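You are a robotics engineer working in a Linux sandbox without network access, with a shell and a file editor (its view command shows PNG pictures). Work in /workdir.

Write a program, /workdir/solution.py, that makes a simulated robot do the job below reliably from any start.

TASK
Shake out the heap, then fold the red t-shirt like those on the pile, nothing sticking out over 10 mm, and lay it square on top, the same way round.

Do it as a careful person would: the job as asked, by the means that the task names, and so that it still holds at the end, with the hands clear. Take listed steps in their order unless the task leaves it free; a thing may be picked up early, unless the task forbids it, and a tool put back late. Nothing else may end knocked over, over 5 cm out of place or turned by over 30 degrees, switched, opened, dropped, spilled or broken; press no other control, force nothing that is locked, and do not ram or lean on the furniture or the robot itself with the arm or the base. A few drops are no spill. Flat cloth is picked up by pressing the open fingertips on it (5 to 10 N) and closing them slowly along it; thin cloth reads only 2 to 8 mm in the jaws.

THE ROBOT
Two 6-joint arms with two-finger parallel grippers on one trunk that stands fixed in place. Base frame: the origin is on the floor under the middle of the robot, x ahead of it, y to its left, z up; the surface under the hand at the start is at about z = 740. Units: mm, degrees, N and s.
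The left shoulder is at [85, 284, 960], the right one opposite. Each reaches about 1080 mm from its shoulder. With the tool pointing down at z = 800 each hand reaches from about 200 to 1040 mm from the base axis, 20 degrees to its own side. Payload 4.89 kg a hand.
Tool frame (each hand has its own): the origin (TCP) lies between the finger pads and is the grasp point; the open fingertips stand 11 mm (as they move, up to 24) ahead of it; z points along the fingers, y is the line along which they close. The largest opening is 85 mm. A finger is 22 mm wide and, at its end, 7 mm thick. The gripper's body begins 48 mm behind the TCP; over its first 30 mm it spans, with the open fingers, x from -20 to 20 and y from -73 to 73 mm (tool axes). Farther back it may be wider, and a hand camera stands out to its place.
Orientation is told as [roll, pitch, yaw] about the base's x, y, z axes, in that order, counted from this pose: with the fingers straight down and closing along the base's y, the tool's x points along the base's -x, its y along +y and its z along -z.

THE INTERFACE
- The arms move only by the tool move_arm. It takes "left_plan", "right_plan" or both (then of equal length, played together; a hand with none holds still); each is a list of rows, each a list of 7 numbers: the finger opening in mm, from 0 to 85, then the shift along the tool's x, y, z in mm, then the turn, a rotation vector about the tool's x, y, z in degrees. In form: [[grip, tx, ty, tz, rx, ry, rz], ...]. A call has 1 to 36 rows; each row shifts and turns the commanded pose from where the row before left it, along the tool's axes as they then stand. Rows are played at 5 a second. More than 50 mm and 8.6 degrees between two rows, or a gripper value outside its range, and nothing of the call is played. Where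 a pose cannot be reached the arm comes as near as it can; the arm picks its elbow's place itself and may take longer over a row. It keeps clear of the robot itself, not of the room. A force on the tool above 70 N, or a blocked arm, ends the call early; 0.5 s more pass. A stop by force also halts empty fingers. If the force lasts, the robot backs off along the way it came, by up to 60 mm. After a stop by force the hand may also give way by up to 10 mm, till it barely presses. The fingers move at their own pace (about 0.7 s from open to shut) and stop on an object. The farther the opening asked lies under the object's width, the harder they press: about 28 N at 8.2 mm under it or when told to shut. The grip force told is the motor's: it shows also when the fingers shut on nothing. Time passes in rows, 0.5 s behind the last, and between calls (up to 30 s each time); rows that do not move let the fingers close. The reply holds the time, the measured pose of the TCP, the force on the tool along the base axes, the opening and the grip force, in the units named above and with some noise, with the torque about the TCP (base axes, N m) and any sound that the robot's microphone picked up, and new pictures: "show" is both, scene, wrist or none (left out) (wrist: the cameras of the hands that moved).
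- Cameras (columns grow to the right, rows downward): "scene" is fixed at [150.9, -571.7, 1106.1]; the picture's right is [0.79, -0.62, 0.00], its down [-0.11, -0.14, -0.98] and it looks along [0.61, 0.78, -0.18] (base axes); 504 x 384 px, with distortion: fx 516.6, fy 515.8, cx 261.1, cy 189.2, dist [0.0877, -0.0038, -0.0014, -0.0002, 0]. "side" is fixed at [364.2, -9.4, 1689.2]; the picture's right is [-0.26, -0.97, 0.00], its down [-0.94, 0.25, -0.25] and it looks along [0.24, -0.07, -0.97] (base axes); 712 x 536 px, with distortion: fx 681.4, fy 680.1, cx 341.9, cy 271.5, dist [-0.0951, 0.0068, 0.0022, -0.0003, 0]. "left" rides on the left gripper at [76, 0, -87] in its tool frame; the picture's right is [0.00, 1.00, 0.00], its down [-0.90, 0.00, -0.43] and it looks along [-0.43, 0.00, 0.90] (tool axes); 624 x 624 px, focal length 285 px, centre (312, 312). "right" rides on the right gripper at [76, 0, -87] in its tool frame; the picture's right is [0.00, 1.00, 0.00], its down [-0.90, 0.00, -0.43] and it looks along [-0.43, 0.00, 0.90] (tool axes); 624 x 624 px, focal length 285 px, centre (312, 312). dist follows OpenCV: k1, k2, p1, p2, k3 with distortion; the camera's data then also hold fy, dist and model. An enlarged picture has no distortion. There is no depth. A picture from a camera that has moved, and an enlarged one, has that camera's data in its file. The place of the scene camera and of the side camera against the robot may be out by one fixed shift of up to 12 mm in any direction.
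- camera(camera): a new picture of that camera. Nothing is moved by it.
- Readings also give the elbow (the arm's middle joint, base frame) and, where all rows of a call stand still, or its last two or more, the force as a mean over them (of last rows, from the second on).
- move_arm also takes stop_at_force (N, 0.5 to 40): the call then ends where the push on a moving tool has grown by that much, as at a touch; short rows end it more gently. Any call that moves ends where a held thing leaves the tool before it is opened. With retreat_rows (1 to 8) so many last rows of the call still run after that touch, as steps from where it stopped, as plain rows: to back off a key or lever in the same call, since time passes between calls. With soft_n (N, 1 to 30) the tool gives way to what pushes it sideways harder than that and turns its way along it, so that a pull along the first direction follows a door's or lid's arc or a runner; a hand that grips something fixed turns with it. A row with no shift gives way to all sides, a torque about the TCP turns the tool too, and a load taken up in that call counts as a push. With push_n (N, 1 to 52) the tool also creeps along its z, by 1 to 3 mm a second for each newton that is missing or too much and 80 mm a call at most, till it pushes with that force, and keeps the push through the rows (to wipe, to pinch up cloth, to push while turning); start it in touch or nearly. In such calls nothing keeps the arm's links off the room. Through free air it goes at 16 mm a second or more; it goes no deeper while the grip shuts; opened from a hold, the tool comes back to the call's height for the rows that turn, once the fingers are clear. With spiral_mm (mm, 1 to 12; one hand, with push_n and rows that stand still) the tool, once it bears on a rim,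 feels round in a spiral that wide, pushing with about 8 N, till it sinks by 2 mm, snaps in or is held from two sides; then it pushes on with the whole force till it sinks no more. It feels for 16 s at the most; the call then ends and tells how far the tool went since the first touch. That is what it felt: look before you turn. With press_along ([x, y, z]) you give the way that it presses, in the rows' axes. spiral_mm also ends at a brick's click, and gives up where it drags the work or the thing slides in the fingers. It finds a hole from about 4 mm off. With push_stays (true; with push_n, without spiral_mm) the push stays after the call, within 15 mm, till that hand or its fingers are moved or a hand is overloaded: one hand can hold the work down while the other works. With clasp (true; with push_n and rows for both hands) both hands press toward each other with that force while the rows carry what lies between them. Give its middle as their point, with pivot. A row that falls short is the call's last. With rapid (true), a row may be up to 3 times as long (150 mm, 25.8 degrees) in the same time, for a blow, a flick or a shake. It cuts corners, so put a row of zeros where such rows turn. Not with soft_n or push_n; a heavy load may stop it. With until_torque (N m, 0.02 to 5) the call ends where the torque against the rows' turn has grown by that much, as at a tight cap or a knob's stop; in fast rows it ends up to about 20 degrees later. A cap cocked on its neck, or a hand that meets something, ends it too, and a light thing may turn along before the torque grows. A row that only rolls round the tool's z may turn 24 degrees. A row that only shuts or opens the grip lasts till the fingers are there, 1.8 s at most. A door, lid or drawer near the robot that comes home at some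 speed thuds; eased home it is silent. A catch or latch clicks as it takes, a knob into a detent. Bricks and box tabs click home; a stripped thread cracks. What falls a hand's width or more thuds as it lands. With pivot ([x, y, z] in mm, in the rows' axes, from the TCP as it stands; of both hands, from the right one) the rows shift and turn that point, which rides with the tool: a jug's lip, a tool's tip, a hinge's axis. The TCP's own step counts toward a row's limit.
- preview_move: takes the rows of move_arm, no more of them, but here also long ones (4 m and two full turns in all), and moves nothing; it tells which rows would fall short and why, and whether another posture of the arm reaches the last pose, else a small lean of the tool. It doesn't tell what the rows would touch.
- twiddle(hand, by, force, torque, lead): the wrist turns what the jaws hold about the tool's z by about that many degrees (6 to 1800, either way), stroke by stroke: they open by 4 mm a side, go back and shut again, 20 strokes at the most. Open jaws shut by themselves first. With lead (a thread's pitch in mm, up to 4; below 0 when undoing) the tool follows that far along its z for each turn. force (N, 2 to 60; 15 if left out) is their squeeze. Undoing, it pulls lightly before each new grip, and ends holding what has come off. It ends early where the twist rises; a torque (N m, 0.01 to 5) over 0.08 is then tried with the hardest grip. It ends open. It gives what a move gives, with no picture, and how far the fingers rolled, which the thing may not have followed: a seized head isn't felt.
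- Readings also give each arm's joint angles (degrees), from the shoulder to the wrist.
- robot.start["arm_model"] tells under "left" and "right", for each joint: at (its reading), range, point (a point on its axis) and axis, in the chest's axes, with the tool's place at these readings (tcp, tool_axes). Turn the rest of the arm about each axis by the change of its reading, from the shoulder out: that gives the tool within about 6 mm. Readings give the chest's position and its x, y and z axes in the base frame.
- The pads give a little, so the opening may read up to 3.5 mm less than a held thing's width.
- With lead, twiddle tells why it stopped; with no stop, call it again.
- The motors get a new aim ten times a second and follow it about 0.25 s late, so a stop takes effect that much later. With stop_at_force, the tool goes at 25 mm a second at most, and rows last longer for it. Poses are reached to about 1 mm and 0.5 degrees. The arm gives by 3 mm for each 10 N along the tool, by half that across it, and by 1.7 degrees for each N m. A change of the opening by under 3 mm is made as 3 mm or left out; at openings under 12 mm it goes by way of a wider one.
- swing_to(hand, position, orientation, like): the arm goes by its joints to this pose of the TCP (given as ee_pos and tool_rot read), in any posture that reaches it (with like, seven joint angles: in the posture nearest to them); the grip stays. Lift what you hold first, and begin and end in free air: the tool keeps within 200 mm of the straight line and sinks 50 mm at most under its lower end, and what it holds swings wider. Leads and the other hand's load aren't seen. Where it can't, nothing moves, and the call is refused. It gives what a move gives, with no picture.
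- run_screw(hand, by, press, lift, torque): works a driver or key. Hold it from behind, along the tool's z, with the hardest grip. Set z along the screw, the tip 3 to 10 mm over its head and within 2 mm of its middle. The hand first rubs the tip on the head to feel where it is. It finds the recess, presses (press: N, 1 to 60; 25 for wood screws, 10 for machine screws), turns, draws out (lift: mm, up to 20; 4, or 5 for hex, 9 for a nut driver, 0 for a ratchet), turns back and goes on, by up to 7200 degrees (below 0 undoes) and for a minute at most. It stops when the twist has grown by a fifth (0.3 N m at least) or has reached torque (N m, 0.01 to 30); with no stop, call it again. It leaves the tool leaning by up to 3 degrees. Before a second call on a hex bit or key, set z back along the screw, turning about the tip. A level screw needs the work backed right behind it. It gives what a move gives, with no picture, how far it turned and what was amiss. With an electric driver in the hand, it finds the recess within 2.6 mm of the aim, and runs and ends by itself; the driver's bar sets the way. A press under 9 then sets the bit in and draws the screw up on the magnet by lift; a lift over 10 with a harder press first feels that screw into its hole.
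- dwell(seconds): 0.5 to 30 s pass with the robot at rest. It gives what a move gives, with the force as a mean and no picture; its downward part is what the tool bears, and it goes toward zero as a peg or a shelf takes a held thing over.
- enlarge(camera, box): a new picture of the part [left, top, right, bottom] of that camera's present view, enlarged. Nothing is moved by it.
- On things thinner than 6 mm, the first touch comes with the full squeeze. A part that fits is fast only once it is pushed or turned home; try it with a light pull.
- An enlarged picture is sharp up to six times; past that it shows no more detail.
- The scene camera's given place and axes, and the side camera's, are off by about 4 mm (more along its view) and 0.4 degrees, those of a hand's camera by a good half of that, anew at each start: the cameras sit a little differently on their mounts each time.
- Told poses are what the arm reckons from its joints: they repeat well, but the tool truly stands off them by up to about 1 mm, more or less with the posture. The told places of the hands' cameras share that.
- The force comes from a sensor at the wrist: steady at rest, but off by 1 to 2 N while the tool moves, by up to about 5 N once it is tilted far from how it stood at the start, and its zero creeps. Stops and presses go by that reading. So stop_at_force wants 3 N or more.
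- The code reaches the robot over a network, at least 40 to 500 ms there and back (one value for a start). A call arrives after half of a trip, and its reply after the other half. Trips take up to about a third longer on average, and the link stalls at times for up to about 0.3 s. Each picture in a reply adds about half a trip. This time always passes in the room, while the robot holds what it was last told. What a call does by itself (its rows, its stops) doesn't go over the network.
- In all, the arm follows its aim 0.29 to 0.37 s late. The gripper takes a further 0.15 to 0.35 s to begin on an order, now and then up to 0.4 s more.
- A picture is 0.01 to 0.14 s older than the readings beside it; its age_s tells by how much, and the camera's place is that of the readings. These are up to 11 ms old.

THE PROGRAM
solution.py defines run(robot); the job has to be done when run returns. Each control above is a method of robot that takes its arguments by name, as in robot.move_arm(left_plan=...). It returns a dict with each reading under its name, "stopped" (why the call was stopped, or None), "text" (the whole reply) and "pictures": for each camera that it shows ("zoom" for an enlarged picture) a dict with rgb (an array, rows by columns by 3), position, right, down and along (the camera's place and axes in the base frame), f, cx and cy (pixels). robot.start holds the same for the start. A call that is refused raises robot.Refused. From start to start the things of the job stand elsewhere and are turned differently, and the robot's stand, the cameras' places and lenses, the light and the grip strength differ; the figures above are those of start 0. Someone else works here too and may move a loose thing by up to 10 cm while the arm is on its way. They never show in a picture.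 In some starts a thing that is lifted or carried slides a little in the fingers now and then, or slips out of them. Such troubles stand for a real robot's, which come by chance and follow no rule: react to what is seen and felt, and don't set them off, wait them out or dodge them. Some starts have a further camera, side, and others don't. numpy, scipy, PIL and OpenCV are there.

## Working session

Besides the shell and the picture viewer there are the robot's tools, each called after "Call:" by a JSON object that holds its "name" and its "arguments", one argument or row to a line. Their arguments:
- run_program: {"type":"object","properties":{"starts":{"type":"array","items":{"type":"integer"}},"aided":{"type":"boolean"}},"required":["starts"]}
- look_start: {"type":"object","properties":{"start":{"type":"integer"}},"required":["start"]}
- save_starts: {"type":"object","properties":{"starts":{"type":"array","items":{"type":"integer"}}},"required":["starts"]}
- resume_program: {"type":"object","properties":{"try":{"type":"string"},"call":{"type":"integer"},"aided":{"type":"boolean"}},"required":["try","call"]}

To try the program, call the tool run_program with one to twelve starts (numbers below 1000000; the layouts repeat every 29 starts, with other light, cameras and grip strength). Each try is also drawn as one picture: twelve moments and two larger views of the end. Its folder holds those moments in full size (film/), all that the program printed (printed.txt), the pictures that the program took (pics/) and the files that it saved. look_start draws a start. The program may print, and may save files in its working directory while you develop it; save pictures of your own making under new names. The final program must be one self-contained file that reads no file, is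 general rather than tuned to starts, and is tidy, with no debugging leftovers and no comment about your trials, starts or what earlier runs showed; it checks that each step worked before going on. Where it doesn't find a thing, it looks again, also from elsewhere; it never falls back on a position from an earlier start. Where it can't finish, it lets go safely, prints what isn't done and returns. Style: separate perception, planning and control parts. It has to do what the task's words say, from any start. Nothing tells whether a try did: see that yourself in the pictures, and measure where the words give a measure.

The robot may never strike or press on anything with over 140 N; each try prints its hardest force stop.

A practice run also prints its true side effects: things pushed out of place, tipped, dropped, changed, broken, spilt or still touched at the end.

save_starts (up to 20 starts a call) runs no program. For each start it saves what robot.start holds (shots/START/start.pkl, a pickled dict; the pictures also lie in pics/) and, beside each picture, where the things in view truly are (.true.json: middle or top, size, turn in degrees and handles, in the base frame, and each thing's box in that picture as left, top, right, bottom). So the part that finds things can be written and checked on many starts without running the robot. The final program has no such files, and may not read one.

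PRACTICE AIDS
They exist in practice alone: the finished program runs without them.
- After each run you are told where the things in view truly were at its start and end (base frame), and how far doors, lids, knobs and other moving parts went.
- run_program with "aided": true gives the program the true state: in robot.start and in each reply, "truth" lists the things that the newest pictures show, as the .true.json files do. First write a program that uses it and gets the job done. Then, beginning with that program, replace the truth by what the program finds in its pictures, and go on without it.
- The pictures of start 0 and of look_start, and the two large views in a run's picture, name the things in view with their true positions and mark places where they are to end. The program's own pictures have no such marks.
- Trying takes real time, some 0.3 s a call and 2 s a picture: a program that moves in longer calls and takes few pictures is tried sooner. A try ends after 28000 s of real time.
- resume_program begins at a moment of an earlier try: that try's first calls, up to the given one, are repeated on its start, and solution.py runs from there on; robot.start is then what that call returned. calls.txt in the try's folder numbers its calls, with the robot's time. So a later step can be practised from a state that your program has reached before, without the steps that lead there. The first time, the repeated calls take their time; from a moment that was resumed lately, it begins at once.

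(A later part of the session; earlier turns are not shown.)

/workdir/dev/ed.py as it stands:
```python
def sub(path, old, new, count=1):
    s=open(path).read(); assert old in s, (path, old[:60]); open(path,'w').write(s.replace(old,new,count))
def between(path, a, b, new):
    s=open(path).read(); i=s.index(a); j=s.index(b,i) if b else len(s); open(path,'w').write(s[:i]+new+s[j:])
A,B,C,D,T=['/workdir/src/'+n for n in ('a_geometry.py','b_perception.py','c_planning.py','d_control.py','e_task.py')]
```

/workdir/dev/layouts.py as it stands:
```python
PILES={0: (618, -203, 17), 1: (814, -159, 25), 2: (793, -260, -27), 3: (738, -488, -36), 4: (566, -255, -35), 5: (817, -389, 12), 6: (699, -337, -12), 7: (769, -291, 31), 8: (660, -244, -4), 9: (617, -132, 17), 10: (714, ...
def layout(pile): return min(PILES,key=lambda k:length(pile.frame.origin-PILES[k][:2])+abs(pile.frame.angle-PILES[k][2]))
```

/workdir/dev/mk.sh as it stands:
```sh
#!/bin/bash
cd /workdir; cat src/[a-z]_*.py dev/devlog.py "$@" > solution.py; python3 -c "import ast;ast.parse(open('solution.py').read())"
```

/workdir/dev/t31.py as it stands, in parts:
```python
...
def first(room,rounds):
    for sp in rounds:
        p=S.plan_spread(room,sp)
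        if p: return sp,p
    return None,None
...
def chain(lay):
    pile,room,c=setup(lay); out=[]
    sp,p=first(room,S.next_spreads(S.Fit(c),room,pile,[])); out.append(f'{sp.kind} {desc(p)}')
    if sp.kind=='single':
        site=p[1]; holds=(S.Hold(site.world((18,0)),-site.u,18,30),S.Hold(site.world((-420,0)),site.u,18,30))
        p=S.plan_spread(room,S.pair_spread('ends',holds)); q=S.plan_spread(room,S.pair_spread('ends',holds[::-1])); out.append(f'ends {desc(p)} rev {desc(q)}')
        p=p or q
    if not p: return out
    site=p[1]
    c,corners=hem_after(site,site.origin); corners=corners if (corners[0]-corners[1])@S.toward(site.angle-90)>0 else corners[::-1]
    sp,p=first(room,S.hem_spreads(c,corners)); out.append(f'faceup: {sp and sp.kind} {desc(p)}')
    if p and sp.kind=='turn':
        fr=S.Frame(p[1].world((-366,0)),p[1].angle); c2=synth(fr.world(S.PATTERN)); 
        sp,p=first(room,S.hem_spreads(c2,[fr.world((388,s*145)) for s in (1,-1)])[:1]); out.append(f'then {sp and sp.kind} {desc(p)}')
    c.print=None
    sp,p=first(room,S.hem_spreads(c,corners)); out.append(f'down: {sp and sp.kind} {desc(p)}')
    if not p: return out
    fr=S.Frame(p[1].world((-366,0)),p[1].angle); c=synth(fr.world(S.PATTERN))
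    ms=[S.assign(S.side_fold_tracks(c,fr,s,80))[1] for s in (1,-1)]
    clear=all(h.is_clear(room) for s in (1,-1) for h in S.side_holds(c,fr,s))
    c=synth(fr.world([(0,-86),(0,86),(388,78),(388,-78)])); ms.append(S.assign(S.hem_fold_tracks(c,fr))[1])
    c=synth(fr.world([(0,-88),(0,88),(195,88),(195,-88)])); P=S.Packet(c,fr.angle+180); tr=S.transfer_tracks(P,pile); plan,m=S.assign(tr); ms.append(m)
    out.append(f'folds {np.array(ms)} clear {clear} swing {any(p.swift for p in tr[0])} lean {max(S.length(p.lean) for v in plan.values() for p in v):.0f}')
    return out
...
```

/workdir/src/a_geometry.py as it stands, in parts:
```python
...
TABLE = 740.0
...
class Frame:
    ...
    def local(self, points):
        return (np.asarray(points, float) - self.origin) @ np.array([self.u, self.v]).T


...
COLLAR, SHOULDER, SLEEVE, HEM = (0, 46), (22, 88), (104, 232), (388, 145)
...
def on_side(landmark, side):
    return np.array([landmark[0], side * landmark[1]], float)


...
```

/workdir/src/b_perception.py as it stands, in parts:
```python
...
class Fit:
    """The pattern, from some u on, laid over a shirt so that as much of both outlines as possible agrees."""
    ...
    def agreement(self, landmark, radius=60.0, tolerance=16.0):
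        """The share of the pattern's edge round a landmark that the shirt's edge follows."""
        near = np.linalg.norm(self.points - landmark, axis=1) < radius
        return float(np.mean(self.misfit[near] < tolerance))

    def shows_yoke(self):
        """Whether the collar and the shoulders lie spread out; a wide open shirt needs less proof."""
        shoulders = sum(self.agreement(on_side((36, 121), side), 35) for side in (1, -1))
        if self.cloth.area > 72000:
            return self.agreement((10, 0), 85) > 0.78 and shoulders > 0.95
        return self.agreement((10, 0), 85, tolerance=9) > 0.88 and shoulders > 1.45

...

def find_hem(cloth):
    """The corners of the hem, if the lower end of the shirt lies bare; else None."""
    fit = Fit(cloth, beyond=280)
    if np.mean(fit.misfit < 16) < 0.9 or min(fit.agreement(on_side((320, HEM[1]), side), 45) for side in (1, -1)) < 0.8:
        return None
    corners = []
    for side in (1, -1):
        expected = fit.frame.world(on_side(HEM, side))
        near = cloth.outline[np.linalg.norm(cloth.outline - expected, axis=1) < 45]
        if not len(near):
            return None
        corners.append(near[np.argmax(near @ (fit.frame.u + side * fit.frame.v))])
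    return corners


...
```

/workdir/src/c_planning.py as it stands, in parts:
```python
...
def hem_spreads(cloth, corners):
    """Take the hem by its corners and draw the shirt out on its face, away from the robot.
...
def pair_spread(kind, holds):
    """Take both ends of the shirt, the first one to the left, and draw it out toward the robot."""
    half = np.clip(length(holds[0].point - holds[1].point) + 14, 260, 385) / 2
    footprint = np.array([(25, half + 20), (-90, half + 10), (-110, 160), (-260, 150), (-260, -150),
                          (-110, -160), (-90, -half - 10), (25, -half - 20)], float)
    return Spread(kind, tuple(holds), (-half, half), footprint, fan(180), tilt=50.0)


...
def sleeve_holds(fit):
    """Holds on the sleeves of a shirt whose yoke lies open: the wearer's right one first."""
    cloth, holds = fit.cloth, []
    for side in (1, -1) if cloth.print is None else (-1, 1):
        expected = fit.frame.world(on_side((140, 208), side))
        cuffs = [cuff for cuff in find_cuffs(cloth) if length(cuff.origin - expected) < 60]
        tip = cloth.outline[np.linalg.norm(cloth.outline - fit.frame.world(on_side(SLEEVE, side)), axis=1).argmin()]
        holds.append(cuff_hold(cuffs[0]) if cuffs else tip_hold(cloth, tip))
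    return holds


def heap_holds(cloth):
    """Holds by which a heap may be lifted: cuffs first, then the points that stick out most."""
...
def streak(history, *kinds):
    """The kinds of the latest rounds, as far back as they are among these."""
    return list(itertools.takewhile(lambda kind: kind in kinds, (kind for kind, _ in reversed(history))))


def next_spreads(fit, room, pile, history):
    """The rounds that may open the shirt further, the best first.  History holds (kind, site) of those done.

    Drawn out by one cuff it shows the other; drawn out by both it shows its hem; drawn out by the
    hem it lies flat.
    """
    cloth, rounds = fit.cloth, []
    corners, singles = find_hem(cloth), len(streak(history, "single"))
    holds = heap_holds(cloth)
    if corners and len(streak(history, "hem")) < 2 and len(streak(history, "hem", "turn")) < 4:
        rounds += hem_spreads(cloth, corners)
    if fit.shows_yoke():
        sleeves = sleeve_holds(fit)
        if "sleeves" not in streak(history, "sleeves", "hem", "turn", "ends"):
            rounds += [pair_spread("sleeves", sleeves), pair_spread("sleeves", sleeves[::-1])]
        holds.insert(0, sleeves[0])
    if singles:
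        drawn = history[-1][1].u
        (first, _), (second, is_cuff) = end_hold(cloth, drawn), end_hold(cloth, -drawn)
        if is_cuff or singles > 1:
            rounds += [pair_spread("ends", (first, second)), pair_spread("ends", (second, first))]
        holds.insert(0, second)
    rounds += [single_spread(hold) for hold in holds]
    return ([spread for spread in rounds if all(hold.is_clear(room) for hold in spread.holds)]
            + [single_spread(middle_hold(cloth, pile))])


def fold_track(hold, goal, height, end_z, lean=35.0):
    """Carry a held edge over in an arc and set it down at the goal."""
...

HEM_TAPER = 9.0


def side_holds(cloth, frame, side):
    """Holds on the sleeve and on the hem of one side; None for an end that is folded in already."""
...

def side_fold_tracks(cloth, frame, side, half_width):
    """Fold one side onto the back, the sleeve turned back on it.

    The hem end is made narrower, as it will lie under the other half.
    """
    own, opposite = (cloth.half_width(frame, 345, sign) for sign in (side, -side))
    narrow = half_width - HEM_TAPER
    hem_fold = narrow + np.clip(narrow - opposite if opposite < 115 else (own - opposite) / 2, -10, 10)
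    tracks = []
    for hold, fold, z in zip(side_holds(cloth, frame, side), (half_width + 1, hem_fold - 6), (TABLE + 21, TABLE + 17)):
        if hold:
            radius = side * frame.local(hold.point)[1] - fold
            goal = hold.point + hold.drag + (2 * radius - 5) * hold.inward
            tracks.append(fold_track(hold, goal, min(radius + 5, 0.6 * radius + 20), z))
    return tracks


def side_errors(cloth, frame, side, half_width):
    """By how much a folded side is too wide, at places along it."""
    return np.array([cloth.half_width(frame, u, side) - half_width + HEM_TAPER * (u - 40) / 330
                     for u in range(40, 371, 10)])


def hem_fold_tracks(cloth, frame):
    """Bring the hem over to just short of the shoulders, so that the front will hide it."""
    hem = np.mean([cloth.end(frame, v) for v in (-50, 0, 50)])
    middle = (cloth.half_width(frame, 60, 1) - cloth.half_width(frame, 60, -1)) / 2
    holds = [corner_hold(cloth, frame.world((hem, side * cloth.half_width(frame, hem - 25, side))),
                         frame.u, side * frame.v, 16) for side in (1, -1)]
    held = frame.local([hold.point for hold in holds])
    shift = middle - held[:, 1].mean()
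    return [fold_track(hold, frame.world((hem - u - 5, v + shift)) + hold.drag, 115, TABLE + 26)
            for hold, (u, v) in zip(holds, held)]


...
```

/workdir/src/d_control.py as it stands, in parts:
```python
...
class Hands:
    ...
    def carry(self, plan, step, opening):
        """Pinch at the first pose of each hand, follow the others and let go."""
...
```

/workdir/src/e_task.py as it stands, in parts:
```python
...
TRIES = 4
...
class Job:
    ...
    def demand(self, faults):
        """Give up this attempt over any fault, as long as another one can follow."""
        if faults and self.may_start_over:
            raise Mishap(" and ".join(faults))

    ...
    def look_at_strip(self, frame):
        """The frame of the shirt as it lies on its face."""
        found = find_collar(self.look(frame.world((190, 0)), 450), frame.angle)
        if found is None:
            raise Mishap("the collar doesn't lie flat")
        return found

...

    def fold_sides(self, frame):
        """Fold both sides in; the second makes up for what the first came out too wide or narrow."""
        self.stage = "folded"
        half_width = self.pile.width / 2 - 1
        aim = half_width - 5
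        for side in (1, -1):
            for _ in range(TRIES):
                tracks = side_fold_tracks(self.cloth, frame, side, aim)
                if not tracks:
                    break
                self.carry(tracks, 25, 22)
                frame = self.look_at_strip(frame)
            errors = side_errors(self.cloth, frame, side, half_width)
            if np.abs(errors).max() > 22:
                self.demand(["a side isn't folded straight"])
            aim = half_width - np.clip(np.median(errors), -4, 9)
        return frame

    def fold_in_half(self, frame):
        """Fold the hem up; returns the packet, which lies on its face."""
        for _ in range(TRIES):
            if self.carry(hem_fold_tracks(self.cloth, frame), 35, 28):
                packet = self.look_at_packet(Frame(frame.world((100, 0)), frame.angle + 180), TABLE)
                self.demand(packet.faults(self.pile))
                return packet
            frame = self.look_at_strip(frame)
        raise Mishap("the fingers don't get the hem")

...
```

```bash
cd /workdir; python3 - <<'E'
exec(open('/workdir/dev/ed.py').read())
sub(C,"HEM_TAPER = 9.0\n","# The hem half is folded narrower than the front that is to hide it, as it widens when it is lifted.\nHEM_TAPER = 11.0\n")
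between(C,'def side_fold_tracks','def side_errors','''def side_fold_tracks(cloth, frame, side, half_width):
    """Fold one side onto the back, the sleeve turned back on it.

    The second side makes up for what the first came out too wide or narrow.
    """
    folds = np.array([half_width, half_width - HEM_TAPER])
    opposite = np.array([cloth.half_width(frame, u, -side) for u in (85, 345)])
    if opposite[1] < 115:
        folds += np.clip(folds - opposite, -9, 9)
    else:
        folds[1] += np.clip((cloth.half_width(frame, 345, side) - opposite[1]) / 2, -9, 9)
    tracks = []
    for hold, fold, roll, z in zip(side_holds(cloth, frame, side), folds, (2, 13), (TABLE + 21, TABLE + 17)):
        if hold:
            radius = side * frame.local(hold.point)[1] - fold + roll
            goal = hold.point + hold.drag + (2 * radius - 5) * hold.inward
            tracks.append(fold_track(hold, goal, min(radius + 5, 0.6 * radius + 20), z))
    return tracks


''')
sub(C,'''    """Bring the hem over to just short of the shoulders, so that the front will hide it."""''','''    """Bring the hem over to just short of the shoulders, so that the front will hide it.

    It is set a little away from the side folded last, which springs open more.
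    """''')
sub(C,"shift = middle - held[:, 1].mean()","shift = middle + 3 - held[:, 1].mean()")
between(T,'    def fold_sides(self','    def fold_in_half','''    def fold_sides(self, frame):
        """Fold both sides in; returns the frame of the strip."""
        self.stage = "folded"
        half_width = self.pile.width / 2 - 1
        for side in (1, -1):
            for _ in range(TRIES):
                tracks = side_fold_tracks(self.cloth, frame, side, half_width)
                if not tracks:
                    break
                self.carry(tracks, 25, 22)
                frame = self.look_at_strip(frame)
            if np.abs(side_errors(self.cloth, frame, side, half_width)).max() > 22:
                self.demand(["a side isn't folded straight"])
        return frame

''')
sub(B,'''def find_hem(cloth):
    """The corners of the hem, if the lower end of the shirt lies bare; else None."""
    fit = Fit(cloth, beyond=280)
    if np.mean(fit.misfit < 16) < 0.9 or min(fit.agreement(on_side((320, HEM[1]), side), 45) for side in (1, -1)) < 0.8:
        return None''','''def find_hem(fit):
    """The corners of the hem, if the fit of the shirt's lower end shows it lying bare; else None."""
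    cloth, flanks = fit.cloth, [fit.agreement(on_side((320, HEM[1]), side), 45) for side in (1, -1)]
    if np.mean(fit.misfit < 16) < 0.9 or min(flanks) < 0.8:
        return None''')
sub(C,'''    cloth, rounds = fit.cloth, []
    corners, singles = find_hem(cloth), len(streak(history, "single"))
    holds = heap_holds(cloth)
    if corners and len(streak(history, "hem")) < 2 and len(streak(history, "hem", "turn")) < 4:
        rounds += hem_spreads(cloth, corners)
    if fit.shows_yoke():
        sleeves = sleeve_holds(fit)
        if "sleeves" not in streak(history, "sleeves", "hem", "turn", "ends"):
            rounds += [pair_spread("sleeves", sleeves), pair_spread("sleeves", sleeves[::-1])]
        holds.insert(0, sleeves[0])
''','''    cloth, lower_end, rounds = fit.cloth, Fit(fit.cloth, beyond=280), []
    corners, singles = find_hem(lower_end), len(streak(history, "single"))
    holds = heap_holds(cloth)
    if corners and len(streak(history, "hem")) < 2 and len(streak(history, "hem", "turn")) < 4:
        rounds += hem_spreads(cloth, corners)
    if fit.shows_yoke() or corners:
        sleeves = sleeve_holds(fit if fit.shows_yoke() else lower_end)
        if fit.shows_yoke() and "sleeves" not in streak(history, "sleeves", "hem", "turn", "ends"):
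            rounds += [pair_spread("sleeves", sleeves)] + ([] if corners else [pair_spread("sleeves", sleeves[::-1])])
        holds.insert(0, sleeves[0])
''')
sub(C,'''"""Holds on the sleeves of a shirt whose yoke lies open: the wearer's right one first."""''','''"""Holds on the sleeves of a shirt that lies partly open: the wearer's right one first."""''')
E
sed -i 's/S.side_fold_tracks(c,fr,s,80)/S.side_fold_tracks(c,fr,s,85)/' dev/t31.py
python3 dev/t31.py | cut -c1-250 | sed 's/| faceup.*| down/| down/' | cut -c1-170; bash dev/mk.sh && python3 dev/fake.py plain miss slip askew 2>&1 | tail -20
```

```text
0 single l@[784.  96.]/15 | ends lr@[400. 112.]/180 rev None | down: hem lr@[704. 112.]/0 | folds [107.  97.  38.  44.] clear True swing False lean 31 7s
1 single l@[800. 112.]/15 | ends lr@[400. 112.]/180 rev None | down: hem lr@[720. 128.]/20 | folds [ 93. 104.  40.  48.] clear True swing False lean 31 6s
2 single r@[784. -32.]/15 | ends lr@[368.  16.]/180 rev None | down: hem lr@[720.  48.]/20 | folds [105. 124.  40.  48.] clear True swing True lean 51 6s
3 single r@[560.  48.]/135 | ends lr@[ 528. -160.]/180 rev None | down: hem lr@[ 864. -160.]/0 | folds [61. 25. 40. 48.] clear True swing True lean 61 6s
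4 single r@[784.  80.]/15 | ends lr@[560. 128.]/150 rev None | down: hem lr@[720. -16.]/-10 | folds [110.  97.  40.  50.] clear True swing False lean 31 7s
5 single r@[800. -32.]/30 | ends lr@[ 416. -128.]/180 rev None | down: hem lr@[736. -80.]/10 | folds [104. 103.  39.  50.] clear True swing True lean 51 5s
6 single l@[784. 128.]/45 | ends lr@[448.  16.]/180 rev None | down: hem lr@[784.   0.]/0 | folds [74. 74. 40. 48.] clear True swing False lean 48 7s
7 single r@[784. -48.]/15 | ends lr@[368.   0.]/180 rev None | down: hem lr@[720.  48.]/20 | folds [105. 124.  40.  41.] clear True swing False lean 31 7s
9 single l@[784. 160.]/15 | ends lr@[416. 208.]/180 rev lr@[416. 208.]/180 | down: hem lr@[736. 192.]/0 | folds [32. 97. 32. 47.] clear True swing False lean 31 6s
10 single r@[784. -48.]/15 | ends lr@[400. -48.]/190 rev None | down: hem lr@[704.  48.]/20 | folds [105. 124.  40.  48.] clear True swing False lean 34 6s
11 single r@[784.  80.]/15 | ends lr@[368.  16.]/180 rev None | down: hem lr@[720.   0.]/0 | folds [85. 87. 40. 48.] clear True swing False lean 31 7s
12 single r@[784. -32.]/15 | ends lr@[368. -32.]/180 rev None | down: hem lr@[720. -48.]/0 | folds [70. 73. 40. 20.] clear True swing False lean 31 7s
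13 single r@[816. 128.]/15 | ends lr@[384.  80.]/180 rev None | down: hem lr@[720.  96.]/0 | folds [103.  93.  40.  48.] clear True swing False lean 31 5s
14 single r@[784. -48.]/15 | ends lr@[400. -96.]/190 rev None | down: hem lr@[704.  64.]/30 | folds [119. 142.  38.  45.] clear True swing False lean 31 5s
15 single r@[784. -48.]/15 | ends lr@[368. -16.]/180 rev None | down: hem lr@[720.  48.]/20 | folds [105. 124.  40.  48.] clear True swing True lean 51 6s
16 single r@[864.  96.]/30 | ends lr@[448.  32.]/180 rev None | down: hem lr@[800.  16.]/0 | folds [66. 68. 40. 48.] clear True swing False lean 31 6s
17 single l@[816. 144.]/15 | ends lr@[416. 176.]/180 rev lr@[416. 176.]/180 | down: hem lr@[736. 192.]/10 | folds [46. 65. 40. 50.] clear True swing False lean 31 7s
18 single l@[784.  80.]/15 | ends lr@[368.  48.]/180 rev None | down: hem lr@[704. 160.]/20 | folds [75. 88. 40. 48.] clear True swing False lean 31 7s
19 single l@[784.  80.]/15 | ends lr@[400.  48.]/190 rev None | down: hem lr@[720. 144.]/20 | folds [86. 99. 40. 48.] clear True swing False lean 33 7s
20 single r@[784.  80.]/15 | ends lr@[400. -16.]/190 rev None | down: hem lr@[720.  64.]/20 | folds [104. 121.  40.  48.] clear True swing False lean 41 6s
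23 single l@[784.  80.]/15 | ends lr@[368.  64.]/180 rev None | down: hem lr@[704.  64.]/0 | folds [104.  94.  40.  37.] clear True swing False lean 31 6s
24 single r@[784.  80.]/15 | ends lr@[368. -16.]/180 rev None | down: hem lr@[720. -80.]/-10 | folds [92. 86. 40. 50.] clear True swing False lean 31 5s
25 single r@[848. 128.]/15 | ends lr@[416.  64.]/180 rev lr@[416.  64.]/180 | down: hem lr@[752.  48.]/0 | folds [72. 84. 40. 48.] clear True swing False lean 32 5s
26 single r@[800. 128.]/45 | ends lr@[448.  16.]/180 rev None | down: hem lr@[784.   0.]/0 | folds [74. 74. 40. 48.] clear True swing True lean 51 5s
28 single r@[784.  48.]/45 | ends lr@[448. -64.]/180 rev None | down: hem lr@[784. -16.]/10 | folds [ 98. 102.  40.  50.] clear True swing True lean 51 5s
The shirt lies folded on the pile.
plain t 178.19999999999993 state 7 cpu 13
The shirt lies folded on the pile.
miss t 250.99999999999991 state 7 cpu 18
Starting over: the held thing left the tool.
The shirt lies folded on the pile.
slip t 329.2 state 14 cpu 21
Starting over: something sticks out at a side and it lies off the pile's edges.
The shirt lies folded on the pile.
askew t 342.3999999999999 state 14 cpu 23
```

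```bash
cd /workdir && ls && wc -l src/*.py && cat dev/mk.sh && cat dev/e15.py && cat dev/devlog.py
```

```text
dev
pics
runs
shots
solution.py
src
start0
  222 src/a_geometry.py
  530 src/b_perception.py
  458 src/c_planning.py
  158 src/d_control.py
  217 src/e_task.py
 1585 total
#!/bin/bash
cd /workdir; cat src/[a-z]_*.py dev/devlog.py "$@" > solution.py; python3 -c "import ast;ast.parse(open('solution.py').read())"
LAST_START=0; TIME_LIMIT=230; ATTEMPTS=1


import time
def log(*a):
    with open('log.txt','a') as f: print(*a,file=f)
_T=[time.time()]; _N=[0]; SHOWN=[None]
def _wrap(cls,name):
    def deco(f):
        old=getattr(cls,name); setattr(cls,name,lambda self,*a,**k:f(old,self,*a,**k))
    return deco
@_wrap(Hands,'play')
def _(old,s,paths,**o):
    if SHOWN[0] and 'show' not in o and any(p[-1].grip==0 for p in paths.values()): o['show']=SHOWN[0]
    try: old(s,paths,**o)
    except Mishap as m: log('  MISHAP',m); raise
    finally:
        r=s.reading
        log('  move',len(next(iter(paths.values()))),*[k for k in o if k!='show'],'t',r['t'],'real %.0f'%(time.time()-_T[0]),*['%s %s %d %s e%.0f w%s %s'%(h[0],s.pose(h).tip.round().astype(int).tolist(),round(s.pose(h).yaw),np.round(s.pose(h).lean).astype(int).tolist(),length(s.pose(h).tip-v[-1].tip),r[h+'_width'],r[h+'_force']) for h,v in paths.items()]); _T[0]=time.time()
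        tr=r.get('truth')
        for t in ((tr['things'] if isinstance(tr,dict) else tr) if tr else []):
            if 'red' in t['name'] and 'shirt' in t['name']: log('  TRUE',{k:t[k] for k in ('centre','corners','own_corners','neck','lies_open','top_z')})
def dump(name,cloth,marks=(),polys=(),new=True):
    photos=cloth.photos; half=270 if cloth.area>45000 or np.ptp(cloth.outline,axis=0).max()>300 else 180
    g=Grid(cloth.middle-half,cloth.middle+half,half/270); rgb,seen=photos[0].rectify(g,cloth.z); b,s2=photos[-1].rectify(g,cloth.z)
    first=(seen&~s2)|(seen&(g.xy[...,1]>cloth.middle[1]))
    im=np.ascontiguousarray(np.clip(np.where(first[...,None],rgb,b)[::-1,::-1,::-1]*200,0,255).astype('u1'))
    px=lambda P:np.round((539-(np.asarray(P,float)-g.low)/g.step)[...,::-1]).astype('i4')
    for P in polys: cv2.polylines(im,[px(P)],True,(255,0,0),1,cv2.LINE_AA)
    for P in marks: cv2.circle(im,tuple(int(c) for c in px(P)),4,(0,160,0),-1)
    _N[0]+=new; cv2.putText(im,'%s %s'%(name,cloth.middle.round()),(4,530),0,0.6,(160,0,160),1); cv2.imwrite('v%02d.png'%_N[0],im)
@_wrap(Job,'look')
def _(old,s,*a,**k):
    c=old(s,*a,**k); dump('t%.0f'%s.hands.reading['t'],c,polys=[s.pile.corners()] if s.pile else []); log('LOOK',_N[0],'area',c.area,'print',c.print); return c
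@_wrap(Job,'approach')
def _(old,s,plan):
    dump('t%.0f'%s.hands.reading['t'],s.cloth,[p[k].tip[:2] for p in plan.values() for k in ((0,) if p[3].tip[2]>1000 else (0,-1))],[s.pile.corners()],False)
    try: old(s,plan)
    except Missed as m: log('MISSED',m); raise
@_wrap(Job,'measure_pile')
def _(old,s,*a):
    r=old(s,*a); p=s.pile
    log('PILE',r,*([p.frame.origin.round(),round(p.frame.angle,1),round(p.length),round(p.width),round(p.top)] if p else [])); return r
_ps=plan_spread
def plan_spread(room,sp):
    r=_ps(room,sp); log('SPREAD',sp.kind,r and (list(r[0]),r[1])); return r

@_wrap(Job,'look_at_strip')
def _(old,s,*a):
    f=old(s,*a); c=s.cloth
    for sd in (1,-1): log('WIDTH',[int(c.half_width(f,u,sd)) for u in (28,45,70,100,130,160,200,240,280,320,360)],'end',[int(c.end(f,v)) for v in (-60,0,60)])
    return f
@_wrap(Job,'look_at_packet')
def _(old,s,*a):
    p=old(s,*a); P=s.pile.frame.local(p.cloth.outline)
    log('PACKET',p.frame.origin.round(),'ang %.1f L %.0f W %.0f fill %.2f out %.1f lead %.1f'%(p.frame.angle,p.length,p.width,p.cloth.area/p.length/p.width,p.sticking_out(),p.collar_lead()),p.faults(s.pile),'onpile',P.min(0).round(),P.max(0).round(),'turn %.1f'%wrap(p.frame.angle-s.pile.frame.angle),p.misplacings(s.pile))
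    s.hands.robot.camera(camera='scene')
    return p
_print=print
def print(*a,**k):
    if 'file' not in k: log('PRINT',*a)
    _print(*a,**k)
```

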